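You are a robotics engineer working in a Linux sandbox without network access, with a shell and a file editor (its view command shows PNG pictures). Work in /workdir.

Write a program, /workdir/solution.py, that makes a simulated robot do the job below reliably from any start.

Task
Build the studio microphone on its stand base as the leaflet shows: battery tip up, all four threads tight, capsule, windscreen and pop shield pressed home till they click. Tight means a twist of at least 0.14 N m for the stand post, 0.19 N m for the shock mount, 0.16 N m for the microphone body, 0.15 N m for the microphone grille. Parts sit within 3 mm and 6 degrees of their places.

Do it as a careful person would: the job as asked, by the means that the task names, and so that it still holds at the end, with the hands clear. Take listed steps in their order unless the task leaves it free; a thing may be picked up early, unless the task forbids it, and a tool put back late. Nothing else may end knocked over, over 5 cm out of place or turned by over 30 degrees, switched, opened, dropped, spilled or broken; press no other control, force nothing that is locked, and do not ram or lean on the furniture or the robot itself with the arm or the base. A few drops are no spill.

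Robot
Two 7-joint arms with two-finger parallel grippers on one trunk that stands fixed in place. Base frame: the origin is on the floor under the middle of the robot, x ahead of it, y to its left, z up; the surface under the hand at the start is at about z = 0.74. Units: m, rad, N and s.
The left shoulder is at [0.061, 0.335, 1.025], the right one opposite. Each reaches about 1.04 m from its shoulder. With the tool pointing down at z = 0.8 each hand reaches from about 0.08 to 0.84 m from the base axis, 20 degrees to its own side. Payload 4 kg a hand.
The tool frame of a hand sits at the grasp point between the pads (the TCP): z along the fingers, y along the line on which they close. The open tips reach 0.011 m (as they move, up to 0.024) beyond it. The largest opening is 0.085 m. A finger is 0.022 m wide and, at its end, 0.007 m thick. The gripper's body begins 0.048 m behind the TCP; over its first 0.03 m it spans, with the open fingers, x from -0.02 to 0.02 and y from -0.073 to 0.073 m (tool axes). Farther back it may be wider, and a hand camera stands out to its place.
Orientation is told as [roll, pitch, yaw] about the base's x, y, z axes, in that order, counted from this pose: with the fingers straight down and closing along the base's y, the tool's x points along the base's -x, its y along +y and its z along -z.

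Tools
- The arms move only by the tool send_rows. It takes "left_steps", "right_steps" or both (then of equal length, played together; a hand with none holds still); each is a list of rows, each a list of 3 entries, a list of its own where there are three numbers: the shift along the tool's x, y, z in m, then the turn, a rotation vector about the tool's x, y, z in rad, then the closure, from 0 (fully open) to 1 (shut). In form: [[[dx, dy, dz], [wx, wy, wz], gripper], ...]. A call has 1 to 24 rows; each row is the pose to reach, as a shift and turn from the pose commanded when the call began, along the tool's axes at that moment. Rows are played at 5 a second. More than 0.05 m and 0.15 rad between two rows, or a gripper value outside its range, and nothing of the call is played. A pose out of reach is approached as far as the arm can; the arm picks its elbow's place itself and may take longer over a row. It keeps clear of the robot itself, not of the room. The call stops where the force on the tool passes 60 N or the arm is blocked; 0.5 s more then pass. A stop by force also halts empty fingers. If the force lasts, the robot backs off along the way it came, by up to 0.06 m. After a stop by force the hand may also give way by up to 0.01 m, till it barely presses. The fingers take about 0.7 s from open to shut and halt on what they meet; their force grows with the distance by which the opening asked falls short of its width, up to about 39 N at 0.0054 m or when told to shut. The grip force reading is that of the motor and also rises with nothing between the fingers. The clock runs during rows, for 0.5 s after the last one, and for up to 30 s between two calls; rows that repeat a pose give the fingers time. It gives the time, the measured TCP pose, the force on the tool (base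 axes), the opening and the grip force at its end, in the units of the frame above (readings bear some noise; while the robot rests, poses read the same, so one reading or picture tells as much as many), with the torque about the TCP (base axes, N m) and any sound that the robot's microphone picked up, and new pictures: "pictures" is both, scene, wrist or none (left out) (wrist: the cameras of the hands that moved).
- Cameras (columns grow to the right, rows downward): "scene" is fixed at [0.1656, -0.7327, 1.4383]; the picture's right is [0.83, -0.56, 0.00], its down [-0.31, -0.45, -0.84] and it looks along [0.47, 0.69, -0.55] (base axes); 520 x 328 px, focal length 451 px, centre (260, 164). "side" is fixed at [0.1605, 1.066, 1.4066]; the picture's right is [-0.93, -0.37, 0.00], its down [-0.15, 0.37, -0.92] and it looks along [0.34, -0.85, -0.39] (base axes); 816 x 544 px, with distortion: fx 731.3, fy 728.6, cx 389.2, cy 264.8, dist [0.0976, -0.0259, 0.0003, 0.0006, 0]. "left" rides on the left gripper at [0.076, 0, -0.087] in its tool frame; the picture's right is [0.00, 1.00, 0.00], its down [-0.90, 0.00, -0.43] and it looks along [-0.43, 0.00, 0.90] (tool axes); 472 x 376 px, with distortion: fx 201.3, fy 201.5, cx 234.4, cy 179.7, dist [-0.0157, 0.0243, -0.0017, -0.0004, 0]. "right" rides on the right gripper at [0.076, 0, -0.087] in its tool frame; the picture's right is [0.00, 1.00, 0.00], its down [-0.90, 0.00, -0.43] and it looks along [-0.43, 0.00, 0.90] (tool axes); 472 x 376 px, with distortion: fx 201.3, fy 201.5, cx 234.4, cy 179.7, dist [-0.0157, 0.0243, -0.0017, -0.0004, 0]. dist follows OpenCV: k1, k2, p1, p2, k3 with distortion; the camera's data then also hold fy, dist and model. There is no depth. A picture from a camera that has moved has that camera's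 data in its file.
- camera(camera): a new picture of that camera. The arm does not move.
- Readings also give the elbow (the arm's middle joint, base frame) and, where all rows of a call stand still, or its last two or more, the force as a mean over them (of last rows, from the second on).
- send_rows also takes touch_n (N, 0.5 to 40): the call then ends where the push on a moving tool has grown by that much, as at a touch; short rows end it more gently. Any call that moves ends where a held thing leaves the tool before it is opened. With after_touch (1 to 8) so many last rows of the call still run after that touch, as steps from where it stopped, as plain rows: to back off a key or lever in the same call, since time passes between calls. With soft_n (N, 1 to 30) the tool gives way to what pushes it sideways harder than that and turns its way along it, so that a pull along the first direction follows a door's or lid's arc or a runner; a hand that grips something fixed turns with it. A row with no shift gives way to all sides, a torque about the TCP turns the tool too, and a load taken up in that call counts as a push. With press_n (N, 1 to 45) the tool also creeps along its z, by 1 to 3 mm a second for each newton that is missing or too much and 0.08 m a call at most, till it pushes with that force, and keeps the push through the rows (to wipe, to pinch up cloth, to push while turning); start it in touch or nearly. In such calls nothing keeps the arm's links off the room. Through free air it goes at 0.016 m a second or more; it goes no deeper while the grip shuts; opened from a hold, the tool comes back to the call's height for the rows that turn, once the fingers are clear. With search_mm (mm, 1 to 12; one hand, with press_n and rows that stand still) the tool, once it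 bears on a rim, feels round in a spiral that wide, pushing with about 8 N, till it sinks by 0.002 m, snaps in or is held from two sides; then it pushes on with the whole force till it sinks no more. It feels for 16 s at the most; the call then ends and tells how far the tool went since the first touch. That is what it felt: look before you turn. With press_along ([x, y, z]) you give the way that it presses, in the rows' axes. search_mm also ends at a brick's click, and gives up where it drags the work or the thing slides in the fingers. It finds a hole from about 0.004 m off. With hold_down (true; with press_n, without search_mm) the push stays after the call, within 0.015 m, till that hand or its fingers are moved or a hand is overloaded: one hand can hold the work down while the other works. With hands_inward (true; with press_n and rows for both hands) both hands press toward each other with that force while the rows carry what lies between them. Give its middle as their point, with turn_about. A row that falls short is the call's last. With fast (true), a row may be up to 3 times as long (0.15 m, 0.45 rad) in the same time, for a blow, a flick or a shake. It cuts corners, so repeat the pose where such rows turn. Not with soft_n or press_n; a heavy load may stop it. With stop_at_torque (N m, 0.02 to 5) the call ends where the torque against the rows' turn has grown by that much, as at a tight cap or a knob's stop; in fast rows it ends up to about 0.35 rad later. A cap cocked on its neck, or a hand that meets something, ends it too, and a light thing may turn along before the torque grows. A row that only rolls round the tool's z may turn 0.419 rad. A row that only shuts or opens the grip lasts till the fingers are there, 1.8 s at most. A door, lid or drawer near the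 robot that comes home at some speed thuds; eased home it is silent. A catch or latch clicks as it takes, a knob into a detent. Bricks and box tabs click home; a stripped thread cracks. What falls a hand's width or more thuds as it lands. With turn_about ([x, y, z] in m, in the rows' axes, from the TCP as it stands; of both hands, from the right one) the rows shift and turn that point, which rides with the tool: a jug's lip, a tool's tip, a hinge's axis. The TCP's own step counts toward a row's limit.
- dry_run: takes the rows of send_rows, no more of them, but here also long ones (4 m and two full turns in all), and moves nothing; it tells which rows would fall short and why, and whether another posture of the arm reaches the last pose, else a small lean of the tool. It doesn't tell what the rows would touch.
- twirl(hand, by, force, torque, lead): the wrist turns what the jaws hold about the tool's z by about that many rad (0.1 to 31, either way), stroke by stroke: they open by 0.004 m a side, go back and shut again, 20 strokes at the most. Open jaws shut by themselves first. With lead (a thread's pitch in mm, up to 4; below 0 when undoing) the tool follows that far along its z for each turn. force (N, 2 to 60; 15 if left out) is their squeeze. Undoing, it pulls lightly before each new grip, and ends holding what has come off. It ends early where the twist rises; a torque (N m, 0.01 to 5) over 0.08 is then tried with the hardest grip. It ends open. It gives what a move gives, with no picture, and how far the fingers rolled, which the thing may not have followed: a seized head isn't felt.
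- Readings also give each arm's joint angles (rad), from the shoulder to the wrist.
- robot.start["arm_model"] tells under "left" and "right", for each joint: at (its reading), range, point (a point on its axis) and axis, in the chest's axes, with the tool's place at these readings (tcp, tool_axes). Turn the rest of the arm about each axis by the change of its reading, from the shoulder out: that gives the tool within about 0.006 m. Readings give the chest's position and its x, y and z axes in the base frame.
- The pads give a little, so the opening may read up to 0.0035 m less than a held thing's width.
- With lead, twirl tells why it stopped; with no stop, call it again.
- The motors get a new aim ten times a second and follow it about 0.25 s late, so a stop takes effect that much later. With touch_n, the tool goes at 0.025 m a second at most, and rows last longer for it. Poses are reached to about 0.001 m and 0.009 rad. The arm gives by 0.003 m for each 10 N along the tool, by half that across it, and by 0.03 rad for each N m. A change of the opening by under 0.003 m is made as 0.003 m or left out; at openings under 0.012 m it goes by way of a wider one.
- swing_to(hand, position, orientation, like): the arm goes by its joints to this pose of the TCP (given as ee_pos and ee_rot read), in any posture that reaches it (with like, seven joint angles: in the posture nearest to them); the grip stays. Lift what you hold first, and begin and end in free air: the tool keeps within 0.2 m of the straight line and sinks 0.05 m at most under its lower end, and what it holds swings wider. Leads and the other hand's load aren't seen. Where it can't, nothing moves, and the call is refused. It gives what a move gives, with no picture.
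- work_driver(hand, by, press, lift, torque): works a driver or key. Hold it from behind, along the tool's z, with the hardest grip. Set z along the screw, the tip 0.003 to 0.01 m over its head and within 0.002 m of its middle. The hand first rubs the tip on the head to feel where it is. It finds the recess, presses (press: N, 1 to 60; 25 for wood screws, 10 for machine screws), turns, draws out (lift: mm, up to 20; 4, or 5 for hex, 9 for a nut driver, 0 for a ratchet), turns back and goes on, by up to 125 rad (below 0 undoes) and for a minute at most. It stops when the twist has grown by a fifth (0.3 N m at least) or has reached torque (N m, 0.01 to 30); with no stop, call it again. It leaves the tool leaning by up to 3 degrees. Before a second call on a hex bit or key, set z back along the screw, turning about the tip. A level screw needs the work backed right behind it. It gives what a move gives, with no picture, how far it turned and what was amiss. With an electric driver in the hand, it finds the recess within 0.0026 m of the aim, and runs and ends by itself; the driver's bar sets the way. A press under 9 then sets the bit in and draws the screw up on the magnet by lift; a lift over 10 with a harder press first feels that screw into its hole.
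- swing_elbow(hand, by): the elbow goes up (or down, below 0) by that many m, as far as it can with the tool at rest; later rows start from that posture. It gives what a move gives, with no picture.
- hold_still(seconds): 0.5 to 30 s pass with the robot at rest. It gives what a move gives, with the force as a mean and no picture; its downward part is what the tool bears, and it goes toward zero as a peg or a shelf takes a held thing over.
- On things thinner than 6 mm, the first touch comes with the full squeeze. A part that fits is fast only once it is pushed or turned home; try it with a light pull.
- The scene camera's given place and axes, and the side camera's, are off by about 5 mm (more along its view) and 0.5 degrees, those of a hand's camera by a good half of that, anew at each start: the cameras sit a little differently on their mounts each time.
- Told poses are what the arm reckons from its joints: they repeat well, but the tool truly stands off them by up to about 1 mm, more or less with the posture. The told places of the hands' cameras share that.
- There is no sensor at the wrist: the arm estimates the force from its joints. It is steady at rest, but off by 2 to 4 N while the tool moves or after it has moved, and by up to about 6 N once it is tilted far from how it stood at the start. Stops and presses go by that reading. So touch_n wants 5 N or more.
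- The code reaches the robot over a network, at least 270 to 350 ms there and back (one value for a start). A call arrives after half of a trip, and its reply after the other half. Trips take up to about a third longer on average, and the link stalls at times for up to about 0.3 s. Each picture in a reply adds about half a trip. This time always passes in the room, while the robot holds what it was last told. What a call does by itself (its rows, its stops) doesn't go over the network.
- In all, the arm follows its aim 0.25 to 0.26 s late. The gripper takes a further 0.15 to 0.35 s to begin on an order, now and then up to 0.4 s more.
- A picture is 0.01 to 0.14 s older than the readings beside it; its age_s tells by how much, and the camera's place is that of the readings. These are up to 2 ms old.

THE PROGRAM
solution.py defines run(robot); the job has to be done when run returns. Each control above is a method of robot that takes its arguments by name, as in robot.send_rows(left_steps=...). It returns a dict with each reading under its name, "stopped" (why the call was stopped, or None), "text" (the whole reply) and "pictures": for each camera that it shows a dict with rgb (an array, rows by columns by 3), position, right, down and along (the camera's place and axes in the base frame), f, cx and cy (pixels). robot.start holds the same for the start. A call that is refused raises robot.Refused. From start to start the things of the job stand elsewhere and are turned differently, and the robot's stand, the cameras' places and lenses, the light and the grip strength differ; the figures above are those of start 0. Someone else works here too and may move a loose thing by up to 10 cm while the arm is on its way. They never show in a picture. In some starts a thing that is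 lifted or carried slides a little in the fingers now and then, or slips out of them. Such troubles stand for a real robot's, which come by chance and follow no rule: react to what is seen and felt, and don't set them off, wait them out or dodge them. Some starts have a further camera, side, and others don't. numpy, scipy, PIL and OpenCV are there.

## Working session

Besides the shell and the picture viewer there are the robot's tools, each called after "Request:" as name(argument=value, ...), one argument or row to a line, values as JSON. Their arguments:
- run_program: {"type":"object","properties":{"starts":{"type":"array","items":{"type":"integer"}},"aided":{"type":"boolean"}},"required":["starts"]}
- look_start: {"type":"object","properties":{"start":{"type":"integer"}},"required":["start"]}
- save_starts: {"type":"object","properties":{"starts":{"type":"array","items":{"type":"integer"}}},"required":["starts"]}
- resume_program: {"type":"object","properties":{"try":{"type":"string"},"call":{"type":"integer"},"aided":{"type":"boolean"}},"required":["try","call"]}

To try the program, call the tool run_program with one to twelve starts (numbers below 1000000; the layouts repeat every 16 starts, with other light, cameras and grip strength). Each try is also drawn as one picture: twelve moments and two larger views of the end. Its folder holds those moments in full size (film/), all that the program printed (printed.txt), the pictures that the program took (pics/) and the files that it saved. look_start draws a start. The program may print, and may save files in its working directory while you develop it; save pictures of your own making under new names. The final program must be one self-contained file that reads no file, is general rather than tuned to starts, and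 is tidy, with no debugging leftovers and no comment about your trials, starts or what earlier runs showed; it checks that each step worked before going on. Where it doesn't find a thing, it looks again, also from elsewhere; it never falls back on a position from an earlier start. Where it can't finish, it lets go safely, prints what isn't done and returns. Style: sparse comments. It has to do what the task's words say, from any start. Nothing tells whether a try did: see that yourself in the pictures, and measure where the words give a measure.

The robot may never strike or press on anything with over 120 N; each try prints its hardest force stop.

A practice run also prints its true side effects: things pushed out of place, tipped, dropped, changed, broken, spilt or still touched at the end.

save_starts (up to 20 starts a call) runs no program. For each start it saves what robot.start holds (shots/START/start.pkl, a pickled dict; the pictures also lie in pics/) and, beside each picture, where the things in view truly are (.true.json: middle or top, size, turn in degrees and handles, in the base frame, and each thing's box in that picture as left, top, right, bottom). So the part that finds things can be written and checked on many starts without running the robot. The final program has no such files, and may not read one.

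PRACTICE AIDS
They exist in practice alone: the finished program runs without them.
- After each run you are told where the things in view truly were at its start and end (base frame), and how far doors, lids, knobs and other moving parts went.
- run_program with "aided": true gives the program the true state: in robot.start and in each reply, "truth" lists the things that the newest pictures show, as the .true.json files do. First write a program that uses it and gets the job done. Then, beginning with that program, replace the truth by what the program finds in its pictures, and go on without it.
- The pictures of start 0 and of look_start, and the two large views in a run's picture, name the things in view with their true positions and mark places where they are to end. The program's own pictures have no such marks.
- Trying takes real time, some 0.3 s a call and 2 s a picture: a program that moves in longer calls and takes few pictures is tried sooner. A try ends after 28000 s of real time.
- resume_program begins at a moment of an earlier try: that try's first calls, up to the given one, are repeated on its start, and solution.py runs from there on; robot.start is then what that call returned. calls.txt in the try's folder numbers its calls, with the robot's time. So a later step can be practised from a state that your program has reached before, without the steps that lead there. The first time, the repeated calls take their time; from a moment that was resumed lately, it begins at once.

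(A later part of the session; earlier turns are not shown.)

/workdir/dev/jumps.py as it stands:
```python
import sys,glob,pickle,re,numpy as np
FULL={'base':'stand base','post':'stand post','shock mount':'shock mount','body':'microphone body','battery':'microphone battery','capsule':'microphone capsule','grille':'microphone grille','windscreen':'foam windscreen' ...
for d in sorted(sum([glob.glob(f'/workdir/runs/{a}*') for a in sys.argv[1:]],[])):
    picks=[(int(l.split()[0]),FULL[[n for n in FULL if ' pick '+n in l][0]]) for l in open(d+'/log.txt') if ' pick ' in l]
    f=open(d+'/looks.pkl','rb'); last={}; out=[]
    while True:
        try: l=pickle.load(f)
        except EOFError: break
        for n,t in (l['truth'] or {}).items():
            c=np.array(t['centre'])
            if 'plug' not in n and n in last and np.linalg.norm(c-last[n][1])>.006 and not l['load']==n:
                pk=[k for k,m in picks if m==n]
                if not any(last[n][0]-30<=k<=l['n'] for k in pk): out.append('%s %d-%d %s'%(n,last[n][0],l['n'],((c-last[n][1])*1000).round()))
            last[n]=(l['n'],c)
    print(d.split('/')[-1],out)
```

Request:
run_program(
  starts=[0,4,6,10,11,12,13,14,15,18,21,23],
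  aided=true,
)

```text
start 0: the program ran to its end; ended at 1649 s after 519 calls; force stops 0; side effects: none; picture: runs/027_start0/film.png
truly, at the start (base frame, m): stand base middle [0.546, 0.045, 0.766], turned 112.0 degrees; microphone battery middle [0.737, 0.115, 0.777], turned -111.0 degrees; stand post middle [0.628, -0.08, 0.763], turned -160.0 degrees; shock mount middle [0.741, -0.021, 0.769], turned -29.0 degrees; microphone body middle [0.74, 0.228, 0.774], turned -103.0 degrees; microphone capsule middle [0.745, -0.155, 0.765], turned 79.0 degrees; microphone grille middle [0.776, -0.377, 0.762], turned 82.0 degrees; foam windscreen middle [0.643, -0.208, 0.779], turned -98.0 degrees; pop shield middle [0.687, 0.265, 0.861], turned -89.0 degrees
truly, at the end (base frame, m): stand base middle [0.445, -0.045, 0.758], turned 25.0 degrees; microphone battery middle [0.445, -0.045, 0.892], turned -86.0 degrees; stand post middle [0.445, -0.045, 0.792], turned 99.0 degrees; shock mount middle [0.445, -0.045, 0.825], turned -41.0 degrees; microphone body middle [0.445, -0.045, 0.864], turned 98.0 degrees; microphone capsule middle [0.445, -0.045, 0.92], turned 122.0 degrees; microphone grille middle [0.445, -0.045, 0.923], turned -39.0 degrees; foam windscreen middle [0.445, -0.045, 0.934], turned -125.0 degrees; pop shield middle [0.468, -0.093, 0.865], turned 25.0 degrees; mailer left back ear middle [0.56, -0.55, 0.741], turned to 0.0 degrees (shut 90.0, open 0.0); mailer back wall middle [0.561, -0.685, 0.741], turned to -0.0 degrees (shut 90.0, open 0.0); mailer left outer wall middle [0.463, -0.545, 0.741], turned to 0.0 degrees (shut 90.0, open 0.0); blue plug middle [0.604, 0.497, 0.747], turned -90.0 degrees; mailer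 middle [0.463, -0.685, 0.741], turned -90.0 degrees; mailer left wall top middle [0.463, -0.51, 0.741], turned to 0.0 degrees (shut 90.0, open 0.0); mailer left lid wing middle [0.659, -0.564, 0.741], turned to 0.0 degrees (shut 90.0, open 0.0)
truly, parts that move: mailer left back ear turns from 90 (shut) to 0 (open) degrees: 0 at the start, 0 to 0 on the way, 0 at the end; mailer back wall turns from 90 (shut) to 0 (open) degrees: -0 at the start, -0 to -0 on the way, -0 at the end; mailer left outer wall turns from 90 (shut) to 0 (open) degrees: 0 at the start, 0 to 0 on the way, 0 at the end; mailer left wall top turns from 90 (shut) to 0 (open) degrees: 0 at the start, 0 to 0 on the way, 0 at the end; mailer left lid wing turns from 90 (shut) to 0 (open) degrees: 0 at the start, 0 to 0 on the way, 0 at the end; mailer lid turns from 90 (shut) to 0 (open) degrees: -0 at the start, -0 to -0 on the way, -0 at the end; mailer left inner wall turns from 90 (shut) to 0 (open) degrees: 0 at the start, 0 to 0 on the way, 0 at the end; mailer tuck flap turns from 90 (shut) to 0 (open) degrees: -0 at the start, -0 to -0 on the way, -0 at the end

start 4: the program ran to its end; ended at 4485 s after 1661 calls; force stops 0; side effects: none; picture: runs/027_start4/film.png
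truly, at the start (base frame, m): stand base middle [0.507, 0.076, 0.768], turned 67.0 degrees; microphone battery middle [0.665, 0.13, 0.777], turned -170.0 degrees; stand post middle [0.692, 0.286, 0.763], turned -63.0 degrees; shock mount middle [0.535, 0.274, 0.769], turned 18.0 degrees; microphone body middle [0.662, 0.058, 0.774], turned -100.0 degrees; microphone capsule middle [0.543, -0.181, 0.765], turned -61.0 degrees; microphone grille middle [0.689, -0.14, 0.774], turned 110.0 degrees; foam windscreen middle [0.664, -0.025, 0.779], turned -136.0 degrees; pop shield middle [0.642, 0.299, 0.861], turned -93.0 degrees
truly, at the end (base frame, m): stand base middle [0.369, -0.033, 0.758], turned 37.0 degrees; microphone battery middle [0.665, 0.13, 0.777], turned -170.0 degrees; stand post middle [0.369, -0.033, 0.792], turned -176.0 degrees; shock mount middle [0.369, -0.033, 0.825], turned 13.0 degrees; microphone body middle [0.465, 0.096, 0.762], turned -123.0 degrees; microphone capsule middle [0.543, -0.181, 0.765], turned -61.0 degrees; microphone grille middle [0.689, -0.141, 0.774], turned -81.0 degrees; foam windscreen middle [0.664, -0.025, 0.779], turned -136.0 degrees; pop shield middle [0.639, 0.299, 0.861], turned -93.0 degrees; yellow plug middle [0.539, 0.581, 0.747], turned -90.0 degrees; yellow plug middle [0.539, 0.621, 0.747], turned -90.0 degrees; blue plug middle [0.554, 0.537, 0.747], turned -90.0 degrees; mailer left back ear middle [0.51, -0.55, 0.741], turned to 0.0 degrees (shut 90.0, open 0.0); mailer left lid wing middle [0.609, -0.564, 0.741], turned to 0.0 degrees (shut 90.0, open 0.0); blue plug middle [0.554, 0.497, 0.747], turned -90.0 degrees; mailer back wall middle [0.511, -0.685, 0.741], turned to -0.0 degrees (shut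 90.0, open 0.0)
truly, parts that move: mailer left back ear turns from 90 (shut) to 0 (open) degrees: 0 at the start, 0 to 0 on the way, 0 at the end; mailer left lid wing turns from 90 (shut) to 0 (open) degrees: 0 at the start, 0 to 0 on the way, 0 at the end; mailer back wall turns from 90 (shut) to 0 (open) degrees: -0 at the start, -0 to -0 on the way, -0 at the end; mailer lid turns from 90 (shut) to 0 (open) degrees: -0 at the start, -0 to -0 on the way, -0 at the end; mailer left outer wall turns from 90 (shut) to 0 (open) degrees: 0 at the start, 0 to 0 on the way, 0 at the end; mailer left wall top turns from 90 (shut) to 0 (open) degrees: 0 at the start, 0 to 0 on the way, 0 at the end; mailer left inner wall turns from 90 (shut) to 0 (open) degrees: 0 at the start, 0 to 0 on the way, 0 at the end; mailer left front ear turns from 90 (shut) to 0 (open) degrees: -0 at the start, -0 to -0 on the way, -0 at the end
the post slipped out of the fingers
the post did not stay on
the body slipped out of the fingers
the fingers did not close on the body
the body could not be made out
the fingers did not close on the body
the fingers did not close on the body
the fingers did not close on the body
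the fingers did not close on the body
the fingers did not close on the body
the fingers did not close on the body
the fingers did not close on the body
the fingers did not close on the body
the body could not be made out
the fingers did not close on the body
the body could not be made out
the fingers did not close on the body
the fingers did not close on the body
the body could not be made out
the fingers did not close on the body
the fingers did not close on the body
the fingers did not close on the body
the body could not be made out
Not fitted: body, battery, capsule, grille, windscreen, pop shield

start 6: the program ran to its end; ended at 1650 s after 505 calls; force stops 0; side effects: none; picture: runs/027_start6/film.png
truly, at the start (base frame, m): stand base middle [0.517, -0.128, 0.77], turned -164.0 degrees; microphone battery middle [0.52, -0.268, 0.777], turned 16.0 degrees; stand post middle [0.476, 0.155, 0.763], turned -126.0 degrees; shock mount middle [0.63, 0.119, 0.769], turned 65.0 degrees; microphone body middle [0.453, 0.088, 0.774], turned -132.0 degrees; microphone capsule middle [0.469, -0.278, 0.765], turned -142.0 degrees; microphone grille middle [0.65, -0.065, 0.774], turned 165.0 degrees; foam windscreen middle [0.646, -0.316, 0.779], turned 28.0 degrees; pop shield middle [0.561, 0.13, 0.861], turned -87.0 degrees
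truly, at the end (base frame, m): stand base middle [0.324, -0.05, 0.758], turned 29.0 degrees; microphone battery middle [0.323, -0.05, 0.892], turned 17.0 degrees; stand post middle [0.324, -0.05, 0.792], turned -58.0 degrees; shock mount middle [0.324, -0.05, 0.825], turned 83.0 degrees; microphone body middle [0.324, -0.05, 0.864], turned 118.0 degrees; microphone capsule middle [0.324, -0.05, 0.92], turned -43.0 degrees; microphone grille middle [0.324, -0.05, 0.923], turned 119.0 degrees; foam windscreen middle [0.324, -0.05, 0.934], turned 30.0 degrees; pop shield middle [0.35, -0.097, 0.865], turned 28.0 degrees; patch bay middle [0.536, 0.695, 0.766], turned -90.0 degrees; mailer left lid wing middle [0.559, -0.664, 0.741], turned to 0.0 degrees (shut 90.0, open 0.0); album middle [0.498, -0.505, 0.748], turned -95.0 degrees; mailer left back ear middle [0.46, -0.65, 0.741], turned to 0.0 degrees (shut 90.0, open 0.0); yellow plug middle [0.489, 0.481, 0.747], turned -90.0 degrees; blue plug middle [0.504, 0.437, 0.747], turned -90.0 degrees; mailer left wall top middle [0.363, -0.61, 0.741], turned to 0.0 degrees (shut 90.0, open 0.0)
truly, parts that move: mailer left lid wing turns from 90 (shut) to 0 (open) degrees: 0 at the start, 0 to 0 on the way, 0 at the end; mailer left back ear turns from 90 (shut) to 0 (open) degrees: 0 at the start, 0 to 0 on the way, 0 at the end; mailer left wall top turns from 90 (shut) to 0 (open) degrees: 0 at the start, 0 to 0 on the way, 0 at the end; mailer left inner wall turns from 90 (shut) to 0 (open) degrees: 0 at the start, 0 to 0 on the way, 0 at the end; mailer left outer wall turns from 90 (shut) to 0 (open) degrees: 0 at the start, 0 to 0 on the way, 0 at the end; mailer lid turns from 90 (shut) to 0 (open) degrees: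 -0 at the start, -0 to -0 on the way, -0 at the end; mailer back wall turns from 90 (shut) to 0 (open) degrees: -0 at the start, -0 to -0 on the way, -0 at the end

start 10: the program ran to its end; ended at 1765 s after 581 calls; force stops 0; side effects: none; picture: runs/027_start10/film.png
truly, at the start (base frame, m): stand base middle [0.535, -0.015, 0.77], turned -89.0 degrees; microphone battery middle [0.47, -0.278, 0.777], turned 0.0 degrees; stand post middle [0.464, 0.078, 0.763], turned -83.0 degrees; shock mount middle [0.507, 0.253, 0.769], turned -22.0 degrees; microphone body middle [0.645, 0.207, 0.774], turned -24.0 degrees; microphone capsule middle [0.592, -0.317, 0.753], turned -86.0 degrees; microphone grille middle [0.451, -0.169, 0.773], turned -179.0 degrees; foam windscreen middle [0.57, -0.18, 0.779], turned -172.0 degrees; pop shield middle [0.569, 0.213, 0.861], turned -89.0 degrees
truly, at the end (base frame, m): stand base middle [0.328, -0.044, 0.758], turned 26.0 degrees; microphone battery middle [0.329, -0.044, 0.892], turned -2.0 degrees; stand post middle [0.328, -0.044, 0.792], turned 113.0 degrees; shock mount middle [0.328, -0.044, 0.825], turned -51.0 degrees; microphone body middle [0.328, -0.044, 0.864], turned 129.0 degrees; microphone capsule middle [0.328, -0.044, 0.92], turned 92.0 degrees; microphone grille middle [0.328, -0.044, 0.923], turned 164.0 degrees; foam windscreen middle [0.328, -0.044, 0.934], turned -148.0 degrees; pop shield middle [0.352, -0.092, 0.865], turned 27.0 degrees; patch bay middle [0.536, 0.695, 0.766], turned -90.0 degrees; yellow plug middle [0.489, 0.521, 0.747], turned -90.0 degrees; mailer left lid wing middle [0.559, -0.664, 0.741], turned to 0.0 degrees (shut 90.0, open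 0.0); album middle [0.498, -0.505, 0.748], turned -95.0 degrees; mailer left back ear middle [0.46, -0.65, 0.741], turned to 0.0 degrees (shut 90.0, open 0.0); green plug middle [0.662, 0.603, 0.747], turned 0.0 degrees; yellow plug middle [0.489, 0.481, 0.747], turned -90.0 degrees
truly, parts that move: mailer left lid wing turns from 90 (shut) to 0 (open) degrees: 0 at the start, 0 to 0 on the way, 0 at the end; mailer left back ear turns from 90 (shut) to 0 (open) degrees: 0 at the start, 0 to 0 on the way, 0 at the end; mailer left wall top turns from 90 (shut) to 0 (open) degrees: 0 at the start, 0 to 0 on the way, 0 at the end; mailer left inner wall turns from 90 (shut) to 0 (open) degrees: 0 at the start, 0 to 0 on the way, 0 at the end; mailer left outer wall turns from 90 (shut) to 0 (open) degrees: 0 at the start, 0 to 0 on the way, 0 at the end; mailer lid turns from 90 (shut) to 0 (open) degrees: -0 at the start, -0 to -0 on the way, -0 at the end
the hand met something near the capsule
the hand met something near the capsule
the windscreen slipped out of the fingers

start 11: the program ran to its end; ended at 1570 s after 493 calls; force stops 0; side effects: none; picture: runs/027_start11/film.png
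truly, at the start (base frame, m): stand base middle [0.532, -0.114, 0.77], turned 166.0 degrees; microphone battery middle [0.718, -0.37, 0.777], turned 80.0 degrees; stand post middle [0.494, 0.153, 0.751], turned 168.0 degrees; shock mount middle [0.574, 0.109, 0.769], turned 38.0 degrees; microphone body middle [0.704, -0.063, 0.774], turned -31.0 degrees; microphone capsule middle [0.662, -0.379, 0.765], turned 118.0 degrees; microphone grille middle [0.638, -0.283, 0.774], turned 93.0 degrees; foam windscreen middle [0.714, -0.192, 0.779], turned 113.0 degrees; pop shield middle [0.637, 0.12, 0.861], turned -90.0 degrees; blue plug middle [0.554, 0.297, 0.747], turned -90.0 degrees; blue plug middle [0.554, 0.337, 0.747], turned -90.0 degrees; yellow plug middle [0.539, 0.381, 0.747], turned -90.0 degrees; yellow plug middle [0.539, 0.421, 0.747], turned -90.0 degrees; blue patch lead middle [0.674, 0.317, 0.743]
truly, at the end (base frame, m): stand base middle [0.39, -0.044, 0.758], turned 27.0 degrees; microphone battery middle [0.39, -0.044, 0.892], turned 74.0 degrees; stand post middle [0.39, -0.044, 0.792], turned -150.0 degrees; shock mount middle [0.39, -0.044, 0.825], turned 29.0 degrees; microphone body middle [0.39, -0.044, 0.864], turned 80.0 degrees; microphone capsule middle [0.39, -0.044, 0.92], turned 158.0 degrees; microphone grille middle [0.39, -0.044, 0.923], turned 117.0 degrees; foam windscreen middle [0.39, -0.044, 0.934], turned 116.0 degrees; pop shield middle [0.415, -0.092, 0.865], turned 25.0 degrees; patch bay middle [0.586, 0.595, 0.766], turned -90.0 degrees; album middle [0.548, -0.605, 0.748], turned -95.0 degrees; tuner box middle [0.433, -0.578, 0.749], turned -3.0 degrees; mailer left inner wall middle [0.413, -0.676, 0.741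], turned to 0.0 degrees (shut 90.0, open 0.0); mailer left back ear middle [0.51, -0.75, 0.741], turned to 0.0 degrees (shut 90.0, open 0.0); yellow plug middle [0.539, 0.421, 0.747], turned -90.0 degrees; mailer left wall top middle [0.413, -0.71, 0.741], turned to 0.0 degrees (shut 90.0, open 0.0)
truly, parts that move: mailer left inner wall turns from 90 (shut) to 0 (open) degrees: 0 at the start, 0 to 0 on the way, 0 at the end; mailer left back ear turns from 90 (shut) to 0 (open) degrees: 0 at the start, 0 to 0 on the way, 0 at the end; mailer left wall top turns from 90 (shut) to 0 (open) degrees: 0 at the start, 0 to 0 on the way, 0 at the end; mailer left lid wing turns from 90 (shut) to 0 (open) degrees: 0 at the start, 0 to 0 on the way, 0 at the end; mailer left outer wall turns from 90 (shut) to 0 (open) degrees: 0 at the start, 0 to 0 on the way, 0 at the end

start 12: the program ran to its end; ended at 1984 s after 652 calls; force stops 0; side effects: none; picture: runs/027_start12/film.png
truly, at the start (base frame, m): stand base middle [0.619, 0.064, 0.77], turned 97.0 degrees; microphone battery middle [0.586, -0.187, 0.777], turned 127.0 degrees; stand post middle [0.569, 0.246, 0.763], turned -171.0 degrees; shock mount middle [0.754, 0.153, 0.769], turned -51.0 degrees; microphone body middle [0.755, 0.037, 0.774], turned 64.0 degrees; microphone capsule middle [0.646, -0.168, 0.765], turned 90.0 degrees; microphone grille middle [0.731, -0.066, 0.774], turned -162.0 degrees; foam windscreen middle [0.737, -0.207, 0.779], turned 83.0 degrees; pop shield middle [0.676, 0.278, 0.861], turned -89.0 degrees
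truly, at the end (base frame, m): stand base middle [0.433, -0.037, 0.758], turned 23.0 degrees; microphone battery middle [0.432, -0.038, 0.892], turned 122.0 degrees; stand post middle [0.433, -0.037, 0.792], turned 131.0 degrees; shock mount middle [0.433, -0.037, 0.825], turned -38.0 degrees; microphone body middle [0.433, -0.037, 0.864], turned -127.0 degrees; microphone capsule middle [0.433, -0.037, 0.92], turned 140.0 degrees; microphone grille middle [0.433, -0.037, 0.923], turned 180.0 degrees; foam windscreen middle [0.433, -0.037, 0.934], turned 107.0 degrees; pop shield middle [0.454, -0.086, 0.865], turned 23.0 degrees; mailer left back ear middle [0.56, -0.6, 0.741], turned to 0.0 degrees (shut 90.0, open 0.0); yellow plug middle [0.589, 0.571, 0.747], turned -90.0 degrees; yellow plug middle [0.589, 0.531, 0.747], turned -90.0 degrees; mailer left outer wall middle [0.463, -0.595, 0.741], turned to 0.0 degrees (shut 90.0, open 0.0); mailer left wall top middle [0.463, -0.56, 0.741], turned to 0.0 degrees (shut 90.0, open 0.0); mailer left inner wall middle [0.463, -0.526, 0.741], turned to 0.0 degrees (shut 90.0, open 0.0); patch bay middle [0.636, 0.745, 0.766], turned -90.0 degrees
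truly, parts that move: mailer left back ear turns from 90 (shut) to 0 (open) degrees: 0 at the start, 0 to 0 on the way, 0 at the end; mailer left outer wall turns from 90 (shut) to 0 (open) degrees: 0 at the start, 0 to 0 on the way, 0 at the end; mailer left wall top turns from 90 (shut) to 0 (open) degrees: 0 at the start, 0 to 0 on the way, 0 at the end; mailer left inner wall turns from 90 (shut) to 0 (open) degrees: 0 at the start, 0 to 0 on the way, 0 at the end; mailer left lid wing turns from 90 (shut) to 0 (open) degrees: 0 at the start, 0 to 0 on the way, 0 at the end; mailer back wall turns from 90 (shut) to 0 (open) degrees: -0 at the start, -0 to -0 on the way, -0 at the end; mailer left front ear turns from 90 (shut) to 0 (open) degrees: -0 at the start, -0 to -0 on the way, -0 at the end; mailer lid turns from 90 (shut) to 0 (open) degrees: -0 at the start, -0 to -0 on the way, -0 at the end
the base did not come up
the base slipped out of the fingers
the body slipped out of the fingers
the capsule slipped out of the fingers
the grille slipped out of the fingers

start 13: the program ran to its end; ended at 1874 s after 590 calls; force stops 0; side effects: none; picture: runs/027_start13/film.png
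truly, at the start (base frame, m): stand base middle [0.519, 0.185, 0.767], turned 147.0 degrees; microphone battery middle [0.503, -0.125, 0.777], turned -17.0 degrees; stand post middle [0.69, -0.17, 0.763], turned 36.0 degrees; shock mount middle [0.707, -0.034, 0.769], turned -95.0 degrees; microphone body middle [0.624, -0.012, 0.774], turned 7.0 degrees; microphone capsule middle [0.687, -0.269, 0.765], turned -115.0 degrees; microphone grille middle [0.614, -0.226, 0.78], turned -93.0 degrees; foam windscreen middle [0.526, -0.364, 0.779], turned -109.0 degrees; pop shield middle [0.639, 0.131, 0.861], turned -93.0 degrees; blue plug middle [0.554, 0.347, 0.747], turned -90.0 degrees
truly, at the end (base frame, m): stand base middle [0.386, -0.025, 0.758], turned 16.0 degrees; microphone battery middle [0.386, -0.025, 0.892], turned -26.0 degrees; stand post middle [0.386, -0.025, 0.792], turned 90.0 degrees; shock mount middle [0.386, -0.025, 0.825], turned -117.0 degrees; microphone body middle [0.386, -0.025, 0.864], turned 113.0 degrees; microphone capsule middle [0.386, -0.025, 0.92], turned 121.0 degrees; microphone grille middle [0.386, -0.025, 0.923], turned -104.0 degrees; foam windscreen middle [0.386, -0.025, 0.934], turned -103.0 degrees; pop shield middle [0.401, -0.076, 0.865], turned 18.0 degrees; album middle [0.548, -0.555, 0.748], turned -95.0 degrees; mailer left back ear middle [0.51, -0.7, 0.741], turned to 0.0 degrees (shut 90.0, open 0.0); tuner box middle [0.433, -0.528, 0.749], turned -3.0 degrees; mailer left inner wall middle [0.413, -0.626, 0.741], turned to 0.0 degrees (shut 90.0, open 0.0); mailer left lid wing middle [0.609, -0.714, 0.741], turned to 0.0 degrees (shut 90.0, open 0.0); mailer left wall top middle [0.413, -0.66, 0.741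], turned to 0.0 degrees (shut 90.0, open 0.0); mailer left outer wall middle [0.413, -0.695, 0.741], turned to 0.0 degrees (shut 90.0, open 0.0)
truly, parts that move: mailer left back ear turns from 90 (shut) to 0 (open) degrees: 0 at the start, 0 to 0 on the way, 0 at the end; mailer left inner wall turns from 90 (shut) to 0 (open) degrees: 0 at the start, 0 to 0 on the way, 0 at the end; mailer left lid wing turns from 90 (shut) to 0 (open) degrees: 0 at the start, 0 to 0 on the way, 0 at the end; mailer left wall top turns from 90 (shut) to 0 (open) degrees: 0 at the start, 0 to 0 on the way, 0 at the end; mailer left outer wall turns from 90 (shut) to 0 (open) degrees: 0 at the start, 0 to 0 on the way, 0 at the end
the pop shield did not click home

start 14: the program ran to its end; ended at 2226 s after 734 calls; force stops 0; side effects: none; picture: runs/027_start14/film.png
truly, at the start (base frame, m): stand base middle [0.685, -0.068, 0.77], turned 176.0 degrees; microphone battery middle [0.57, -0.305, 0.777], turned -24.0 degrees; stand post middle [0.709, 0.066, 0.763], turned -136.0 degrees; shock mount middle [0.717, 0.216, 0.769], turned 85.0 degrees; microphone body middle [0.573, 0.158, 0.774], turned 0.0 degrees; microphone capsule middle [0.569, -0.231, 0.765], turned -180.0 degrees; microphone grille middle [0.644, -0.245, 0.774], turned 154.0 degrees; foam windscreen middle [0.694, -0.314, 0.779], turned 86.0 degrees; pop shield middle [0.653, 0.165, 0.861], turned -85.0 degrees
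truly, at the end (base frame, m): stand base middle [0.435, -0.04, 0.758], turned 21.0 degrees; microphone battery middle [0.434, -0.04, 0.892], turned 6.0 degrees; stand post middle [0.435, -0.04, 0.792], turned 160.0 degrees; shock mount middle [0.435, -0.04, 0.825], turned 77.0 degrees; microphone body middle [0.435, -0.04, 0.864], turned 128.0 degrees; microphone capsule middle [0.435, -0.04, 0.92], turned 108.0 degrees; microphone grille middle [0.435, -0.04, 0.923], turned 113.0 degrees; foam windscreen middle [0.435, -0.04, 0.934], turned 107.0 degrees; pop shield middle [0.454, -0.089, 0.865], turned 21.0 degrees; patch bay middle [0.636, 0.695, 0.766], turned -90.0 degrees; mailer left back ear middle [0.56, -0.65, 0.741], turned to 0.0 degrees (shut 90.0, open 0.0); yellow plug middle [0.589, 0.521, 0.747], turned -90.0 degrees; mailer left wall top middle [0.463, -0.61, 0.741], turned to 0.0 degrees (shut 90.0, open 0.0); mailer left inner wall middle [0.463, -0.576, 0.741], turned to 0.0 degrees (shut 90.0, open 0.0); album middle [0.598, -0.505, 0.748], turned -95.0 degrees; mailer left outer wall middle [0.463, -0.645, 0.741], turned to 0.0 degrees (shut 90.0, open 0.0)
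truly, parts that move: mailer left back ear turns from 90 (shut) to 0 (open) degrees: 0 at the start, 0 to 0 on the way, 0 at the end; mailer left wall top turns from 90 (shut) to 0 (open) degrees: 0 at the start, 0 to 0 on the way, 0 at the end; mailer left inner wall turns from 90 (shut) to 0 (open) degrees: 0 at the start, 0 to 0 on the way, 0 at the end; mailer left outer wall turns from 90 (shut) to 0 (open) degrees: 0 at the start, 0 to 0 on the way, 0 at the end; mailer left lid wing turns from 90 (shut) to 0 (open) degrees: 0 at the start, 0 to 0 on the way, 0 at the end
the base did not come up
the base slipped out of the fingers
the shock mount slipped out of the fingers
the body slipped out of the fingers
the body slipped out of the fingers

start 15: the program ran to its end; ended at 1594 s after 493 calls; force stops 0; side effects: none; picture: runs/027_start15/film.png
truly, at the start (base frame, m): stand base middle [0.644, 0.076, 0.77], turned -89.0 degrees; microphone battery middle [0.562, -0.039, 0.777], turned -6.0 degrees; stand post middle [0.539, 0.201, 0.758], turned 150.0 degrees; shock mount middle [0.602, 0.271, 0.769], turned 9.0 degrees; microphone body middle [0.75, -0.069, 0.774], turned -170.0 degrees; microphone capsule middle [0.622, -0.042, 0.765], turned -174.0 degrees; microphone grille middle [0.676, -0.054, 0.78], turned -89.0 degrees; foam windscreen middle [0.541, -0.194, 0.774], turned -117.0 degrees; pop shield middle [0.678, 0.304, 0.861], turned -89.0 degrees; tuner box middle [0.483, -0.378, 0.749], turned -3.0 degrees; plectrum tin middle [0.378, -0.38, 0.748], turned -84.0 degrees
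truly, at the end (base frame, m): stand base middle [0.433, 0.042, 0.758], turned 33.0 degrees; microphone battery middle [0.433, 0.042, 0.892], turned -3.0 degrees; stand post middle [0.433, 0.042, 0.792], turned 130.0 degrees; shock mount middle [0.433, 0.042, 0.825], turned -16.0 degrees; microphone body middle [0.433, 0.042, 0.864], turned 145.0 degrees; microphone capsule middle [0.433, 0.042, 0.92], turned -141.0 degrees; microphone grille middle [0.433, 0.042, 0.923], turned -93.0 degrees; foam windscreen middle [0.433, 0.042, 0.934], turned -96.0 degrees; pop shield middle [0.462, -0.002, 0.865], turned 33.0 degrees; yellow plug middle [0.589, 0.581, 0.747], turned -90.0 degrees; yellow plug middle [0.589, 0.621, 0.747], turned -90.0 degrees; mailer left back ear middle [0.56, -0.55, 0.741], turned to 0.0 degrees (shut 90.0, open 0.0); blue plug middle [0.604, 0.537, 0.747], turned -90.0 degrees; mailer back wall middle [0.561, -0.685, 0.741], turned to -0.0 degrees (shut 90.0, open 0.0); mailer left outer wall middle [0.463, -0.545, 0.741], turned to 0.0 degrees (shut 90.0, open 0.0); blue plug middle [0.604, 0.497, 0.747], turned -90.0 degrees
truly, parts that move: mailer left back ear turns from 90 (shut) to 0 (open) degrees: 0 at the start, 0 to 0 on the way, 0 at the end; mailer back wall turns from 90 (shut) to 0 (open) degrees: -0 at the start, -0 to -0 on the way, -0 at the end; mailer left outer wall turns from 90 (shut) to 0 (open) degrees: 0 at the start, 0 to 0 on the way, 0 at the end; mailer left wall top turns from 90 (shut) to 0 (open) degrees: 0 at the start, 0 to 0 on the way, 0 at the end; mailer left lid wing turns from 90 (shut) to 0 (open) degrees: 0 at the start, 0 to 0 on the way, 0 at the end; mailer lid turns from 90 (shut) to 0 (open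) degrees: -0 at the start, -0 to -0 on the way, -0 at the end; mailer left inner wall turns from 90 (shut) to 0 (open) degrees: 0 at the start, 0 to 0 on the way, 0 at the end

start 18: the program ran to its end; ended at 1745 s after 537 calls; force stops 0; side effects: none; picture: runs/027_start18/film.png
truly, at the start (base frame, m): stand base middle [0.635, -0.015, 0.77], turned -90.0 degrees; microphone battery middle [0.761, -0.122, 0.777], turned -109.0 degrees; stand post middle [0.736, 0.133, 0.763], turned -93.0 degrees; shock mount middle [0.571, 0.149, 0.769], turned -117.0 degrees; microphone body middle [0.756, 0.208, 0.774], turned -149.0 degrees; microphone capsule middle [0.74, -0.257, 0.765], turned -145.0 degrees; microphone grille middle [0.677, -0.126, 0.774], turned -56.0 degrees; foam windscreen middle [0.556, -0.292, 0.776], turned -7.0 degrees; pop shield middle [0.673, 0.213, 0.861], turned -90.0 degrees; blue plug middle [0.604, 0.397, 0.747], turned -90.0 degrees; blue plug middle [0.604, 0.437, 0.747], turned -90.0 degrees; yellow plug middle [0.589, 0.481, 0.747], turned -90.0 degrees; yellow plug middle [0.589, 0.521, 0.747], turned -90.0 degrees; blue patch lead middle [0.724, 0.417, 0.743]
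truly, at the end (base frame, m): stand base middle [0.43, -0.038, 0.758], turned 32.0 degrees; microphone battery middle [0.43, -0.038, 0.892], turned -89.0 degrees; stand post middle [0.43, -0.038, 0.792], turned 151.0 degrees; shock mount middle [0.43, -0.038, 0.825], turned -117.0 degrees; microphone body middle [0.43, -0.038, 0.864], turned 171.0 degrees; microphone capsule middle [0.43, -0.038, 0.92], turned 122.0 degrees; microphone grille middle [0.43, -0.038, 0.923], turned 126.0 degrees; foam windscreen middle [0.43, -0.038, 0.934], turned 16.0 degrees; pop shield middle [0.458, -0.083, 0.865], turned 33.0 degrees; patch bay middle [0.636, 0.695, 0.766], turned -90.0 degrees; mailer left back ear middle [0.56, -0.65, 0.741], turned to 0.0 degrees (shut 90.0, open 0.0); yellow plug middle [0.589, 0.521, 0.747], turned -90.0 degrees; mailer left wall top middle [0.463, -0.61, 0.741], turned to 0.0 degrees (shut 90.0, open 0.0); mailer left inner wall middle [0.463, -0.576, 0.741], turned to 0.0 degrees (shut 90.0, open 0.0); mailer left outer wall middle [0.463, -0.645, 0.741], turned to 0.0 degrees (shut 90.0, open 0.0); album middle [0.598, -0.505, 0.748], turned -95.0 degrees
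truly, parts that move: mailer left back ear turns from 90 (shut) to 0 (open) degrees: 0 at the start, 0 to 0 on the way, 0 at the end; mailer left wall top turns from 90 (shut) to 0 (open) degrees: 0 at the start, 0 to 0 on the way, 0 at the end; mailer left inner wall turns from 90 (shut) to 0 (open) degrees: 0 at the start, 0 to 0 on the way, 0 at the end; mailer left outer wall turns from 90 (shut) to 0 (open) degrees: 0 at the start, 0 to 0 on the way, 0 at the end; mailer left lid wing turns from 90 (shut) to 0 (open) degrees: 0 at the start, 0 to 0 on the way, 0 at the end

start 21: the program ran to its end; ended at 1658 s after 497 calls; force stops 0; side effects: none; picture: runs/027_start21/film.png
truly, at the start (base frame, m): stand base middle [0.534, 0.026, 0.77], turned -90.0 degrees; microphone battery middle [0.482, -0.174, 0.777], turned 98.0 degrees; stand post middle [0.45, 0.295, 0.763], turned -114.0 degrees; shock mount middle [0.51, 0.289, 0.769], turned -91.0 degrees; microphone body middle [0.642, 0.21, 0.774], turned 36.0 degrees; microphone capsule middle [0.406, -0.135, 0.753], turned -148.0 degrees; microphone grille middle [0.466, -0.309, 0.768], turned -93.0 degrees; foam windscreen middle [0.603, -0.111, 0.779], turned 18.0 degrees; pop shield middle [0.571, 0.254, 0.861], turned -90.0 degrees; tuner box middle [0.383, -0.378, 0.749], turned -3.0 degrees; album middle [0.498, -0.405, 0.748], turned -95.0 degrees; plectrum tin middle [0.278, -0.38, 0.748], turned -84.0 degrees
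truly, at the end (base frame, m): stand base middle [0.322, 0.005, 0.758], turned 35.0 degrees; microphone battery middle [0.322, 0.004, 0.892], turned 96.0 degrees; stand post middle [0.322, 0.005, 0.792], turned 144.0 degrees; shock mount middle [0.322, 0.005, 0.825], turned -112.0 degrees; microphone body middle [0.322, 0.005, 0.864], turned -109.0 degrees; microphone capsule middle [0.322, 0.005, 0.92], turned -80.0 degrees; microphone grille middle [0.322, 0.005, 0.923], turned -57.0 degrees; foam windscreen middle [0.322, 0.005, 0.934], turned 17.0 degrees; pop shield middle [0.352, -0.038, 0.865], turned 36.0 degrees; yellow plug middle [0.489, 0.581, 0.747], turned -90.0 degrees; yellow plug middle [0.489, 0.621, 0.747], turned -90.0 degrees; blue plug middle [0.504, 0.537, 0.747], turned -90.0 degrees; mailer left lid wing middle [0.559, -0.564, 0.741], turned to 0.0 degrees (shut 90.0, open 0.0); yellow patch lead middle [0.609, 0.602, 0.743]; blue plug middle [0.504, 0.497, 0.747], turned -90.0 degrees; mailer lid middle [0.558, -0.685, 0.741], turned to -0.0 degrees (shut 90.0, open 0.0)
truly, parts that move: mailer left lid wing turns from 90 (shut) to 0 (open) degrees: 0 at the start, 0 to 0 on the way, 0 at the end; mailer lid turns from 90 (shut) to 0 (open) degrees: -0 at the start, -0 to -0 on the way, -0 at the end; mailer left back ear turns from 90 (shut) to 0 (open) degrees: 0 at the start, 0 to 0 on the way, 0 at the end; mailer back wall turns from 90 (shut) to 0 (open) degrees: -0 at the start, -0 to -0 on the way, -0 at the end; mailer tuck flap turns from 90 (shut) to 0 (open) degrees: -0 at the start, -0 to -0 on the way, -0 at the end; mailer left outer wall turns from 90 (shut) to 0 (open) degrees: 0 at the start, 0 to 0 on the way, 0 at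 the end; mailer left inner wall turns from 90 (shut) to 0 (open) degrees: 0 at the start, 0 to 0 on the way, 0 at the end; mailer left front ear turns from 90 (shut) to 0 (open) degrees: -0 at the start, -0 to -0 on the way, -0 at the end

start 23: the program ran to its end; ended at 1707 s after 530 calls; force stops 0; side effects: none; picture: runs/027_start23/film.png
truly, at the start (base frame, m): stand base middle [0.579, -0.103, 0.768], turned -4.0 degrees; microphone battery middle [0.753, 0.016, 0.777], turned 77.0 degrees; stand post middle [0.629, -0.262, 0.763], turned 99.0 degrees; shock mount middle [0.584, 0.136, 0.769], turned 48.0 degrees; microphone body middle [0.768, -0.178, 0.774], turned -150.0 degrees; microphone capsule middle [0.793, -0.053, 0.765], turned 1.0 degrees; microphone grille middle [0.494, -0.459, 0.762], turned 63.0 degrees; foam windscreen middle [0.751, -0.321, 0.779], turned -134.0 degrees; pop shield middle [0.695, 0.119, 0.861], turned -90.0 degrees; blue plug middle [0.604, 0.297, 0.747], turned -90.0 degrees
truly, at the end (base frame, m): stand base middle [0.445, -0.046, 0.758], turned 32.0 degrees; microphone battery middle [0.445, -0.047, 0.892], turned 87.0 degrees; stand post middle [0.445, -0.046, 0.792], turned 126.0 degrees; shock mount middle [0.445, -0.046, 0.825], turned 36.0 degrees; microphone body middle [0.445, -0.046, 0.864], turned 132.0 degrees; microphone capsule middle [0.445, -0.046, 0.92], turned -43.0 degrees; microphone grille middle [0.445, -0.046, 0.923], turned 159.0 degrees; foam windscreen middle [0.445, -0.046, 0.934], turned -134.0 degrees; pop shield middle [0.474, -0.091, 0.865], turned 31.0 degrees; patch bay middle [0.636, 0.595, 0.766], turned -90.0 degrees; tuner box middle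 [0.483, -0.578, 0.749], turned -3.0 degrees; album middle [0.598, -0.605, 0.748], turned -95.0 degrees; mailer left inner wall middle [0.463, -0.676, 0.741], turned to 0.0 degrees (shut 90.0, open 0.0); mailer left wall top middle [0.463, -0.71, 0.741], turned to 0.0 degrees (shut 90.0, open 0.0); plectrum tin middle [0.378, -0.58, 0.748], turned -84.0 degrees; mailer left back ear middle [0.56, -0.75, 0.741], turned to 0.0 degrees (shut 90.0, open 0.0)
truly, parts that move: mailer left inner wall turns from 90 (shut) to 0 (open) degrees: 0 at the start, 0 to 0 on the way, 0 at the end; mailer left wall top turns from 90 (shut) to 0 (open) degrees: 0 at the start, 0 to 0 on the way, 0 at the end; mailer left back ear turns from 90 (shut) to 0 (open) degrees: 0 at the start, 0 to 0 on the way, 0 at the end; mailer left outer wall turns from 90 (shut) to 0 (open) degrees: 0 at the start, 0 to 0 on the way, 0 at the end; mailer left lid wing turns from 90 (shut) to 0 (open) degrees: 0 at the start, 0 to 0 on the way, 0 at the end
```

```bash
cd /workdir
sed -n '/step body/,$p' runs/027_start4/log.txt | cut -c1-150 | head -44; python3 dev/jumps.py 027 | grep -v '\[\]'
```

```text
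337 1003 == step body
342 1016 tower at (369.6 -33.6 758.0) tilt 0 err (0.6 -0.6 0.0) dtilt 0 dyaw 0.5
345 1024 review 1 body at (662.2 56.7 774.0) tilt 90 err (0.2 -1.3 0.0) dtilt -1 q 3.2 
347 1028 review 2 body at (663.1 57.2 774.0) tilt 90 err (1.1 -0.8 0.0) dtilt -1 q 3.3 
348 1033 pick body r S a62 lean 28 m12 cost 2.1
355 1053     touch at +9.7 F [1.8 0.3 2.6]
358 1058 set body (555.1 77.2 752.0)
361 1068 review 1 body at (553.6 77.7 791.0) tilt 0 err (-1.4 0.7 0.0) dtilt 0 q 1.9 
363 1073 review 2 body at (554.1 77.2 791.0) tilt 0 err (-0.9 0.2 0.0) dtilt 0 q 2.3 
364 1079 pick body r F a0 lean 0 m12 cost 0.1
376 1104     send_rows ['stopped in row 7 (right hand): the held thing left the tool; the commanded pose is now the measured one']
376 1104 PRINT the body slipped out of the fingers
379 1109 == step body
379 1109 survey for: ['body']
404 1170 tower at (369.8 -33.6 758.0) tilt 0 err (0.8 -0.6 0.0) dtilt 0 dyaw -0.2
406 1176 review 1 body at (408.5 -469.0 779.0) tilt 0 err (-56.5 -565.0 17.0) dtilt -90 q 2.0 
409 1188 review 2 body at (408.5 -469.0 779.0) tilt 0 err (-56.5 -565.0 17.0) dtilt -90 q 1.8 
410 1192 pick body r F a0 lean 0 m12 cost 0.0
416 1204 PRINT the fingers did not close on the body
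422 1220 review 1 body at (388.7 -458.8 779.0) tilt 0 err (-76.3 -554.8 17.0) dtilt -90 q 2.1 
424 1225 review 2 body at (429.6 -491.3 779.0) tilt 0 err (-35.4 -587.3 17.0) dtilt -90 q 1.5 
426 1230 review 2 body at (470.6 -552.9 779.0) tilt 0 err (5.6 -648.9 17.0) dtilt -90 q 1.9 
428 1236 review 1 body LOST true [0.465, 0.096, 0.762] tilt 90 q 0.0 
428 1236 survey for: ['body']
450 1296 review 1 body at (433.6 -502.7 779.0) tilt 0 err (-31.4 -598.7 17.0) dtilt -90 q 2.0 
452 1302 review 1 body LOST true [0.465, 0.096, 0.762] tilt 90 q 0.0 
452 1302 survey for: ['body']
474 1363 review 1 body at (432.1 -504.7 779.0) tilt 0 err (-32.9 -600.7 17.0) dtilt -90 q 2.1 
476 1368 review 1 body LOST true [0.465, 0.096, 0.762] tilt 90 q 0.0 
476 1368 survey for: ['body']
498 1428 review 1 body at (429.9 -507.9 779.0) tilt 0 err (-35.1 -603.9 17.0) dtilt -90 q 2.1 
500 1434 review 1 body LOST true [0.465, 0.096, 0.762] tilt 90 q 0.0 
500 1434 survey for: ['body']
522 1494 review 1 body at (430.3 -509.8 779.0) tilt 0 err (-34.7 -605.8 17.0) dtilt -90 q 2.1 
524 1500 review 1 body LOST true [0.465, 0.096, 0.762] tilt 90 q 0.0 
524 1500 survey for: ['body']
548 1564 review 1 body at (435.0 -498.9 779.0) tilt 0 err (-30.0 -594.9 17.0) dtilt -90 q 2.0 
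550 1569 review 1 body LOST true [0.465, 0.096, 0.762] tilt 90 q 0.0 
550 1569 PRINT the body could not be made out
550 1569 == step body
550 1569 survey for: ['body']
574 1629 tower at (369.6 -33.6 758.0) tilt 0 err (0.6 -0.6 0.0) dtilt 0 dyaw -0.2
576 1637 review 1 body at (471.3 -507.1 779.0) tilt 0 err (6.3 -603.1 17.0) dtilt -90 q 1.6 
578 1642 review 2 body at (433.3 -462.2 779.0) tilt 0 err (-31.7 -558.2 17.0) dtilt -90 q 1.7 
027_start6 ['leaflet 24-44 [  53. -697.  -12.]', 'leaflet 56-99 [-53. 697.  12.]', 'foam windscreen 437-439 [-80.  41.   0.]']
```

```bash
cd /workdir; ls; wc -l src/*.py; cat /tmp/mock1.txt | tail -80; pgrep -af mock
```

```text
__pycache__
dev
pics
runs
shots
solution.py
src
start0
surv
  274 src/1_model.py
   37 src/2_colours.py
  146 src/3_vision.py
  252 src/4_scene.py
  140 src/5_arm.py
  244 src/6_plan.py
  437 src/7_job.py
 1530 total
2 ok 526c 129s 141:shock mount slipped; 420:windscreen slipped; 421:HIT hand-windscreen -12 in fetch>empty_hands>let_go>grip
3 ok 443c 83s 397:pop shield slipped
multiprocessing.pool.RemoteTraceback: 
"""
Traceback (most recent call last):
  File "/workdir/dev/mock.py", line 123, in one
    if not ok: pickle.dump((r.sc,r.job.scene),open(f'/tmp/mock{seed}.pkl','wb'))
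               ~~~~~~~~~~~^^^^^^^^^^^^^^^^^^^^^^^^^^^^^^^^^^^^^^^^^^^^^^^^^^^^^^
_pickle.PicklingError: Can't pickle <class '_sol.Mat'>: it's not the same object as _sol.Mat
"""

The above exception was the direct cause of the following exception:

Traceback (most recent call last):
  File "/workdir/dev/mock.py", line 129, in <module>
    for l in P.imap(functools.partial(one,slip=a[2],moved=int(a[3])),range(int(a[0]),int(a[1])+1)): print(l,flush=True)
             ~~~~~~^^^^^^^^^^^^^^^^^^^^^^^^^^^^^^^^^^^^^^^^^^^^^^^^^^^^^^^^^^^^^^^^^^^^^^^^^^^^^^^
_pickle.PicklingError: Can't pickle <class '_sol.Mat'>: it's not the same object as _sol.Mat
```

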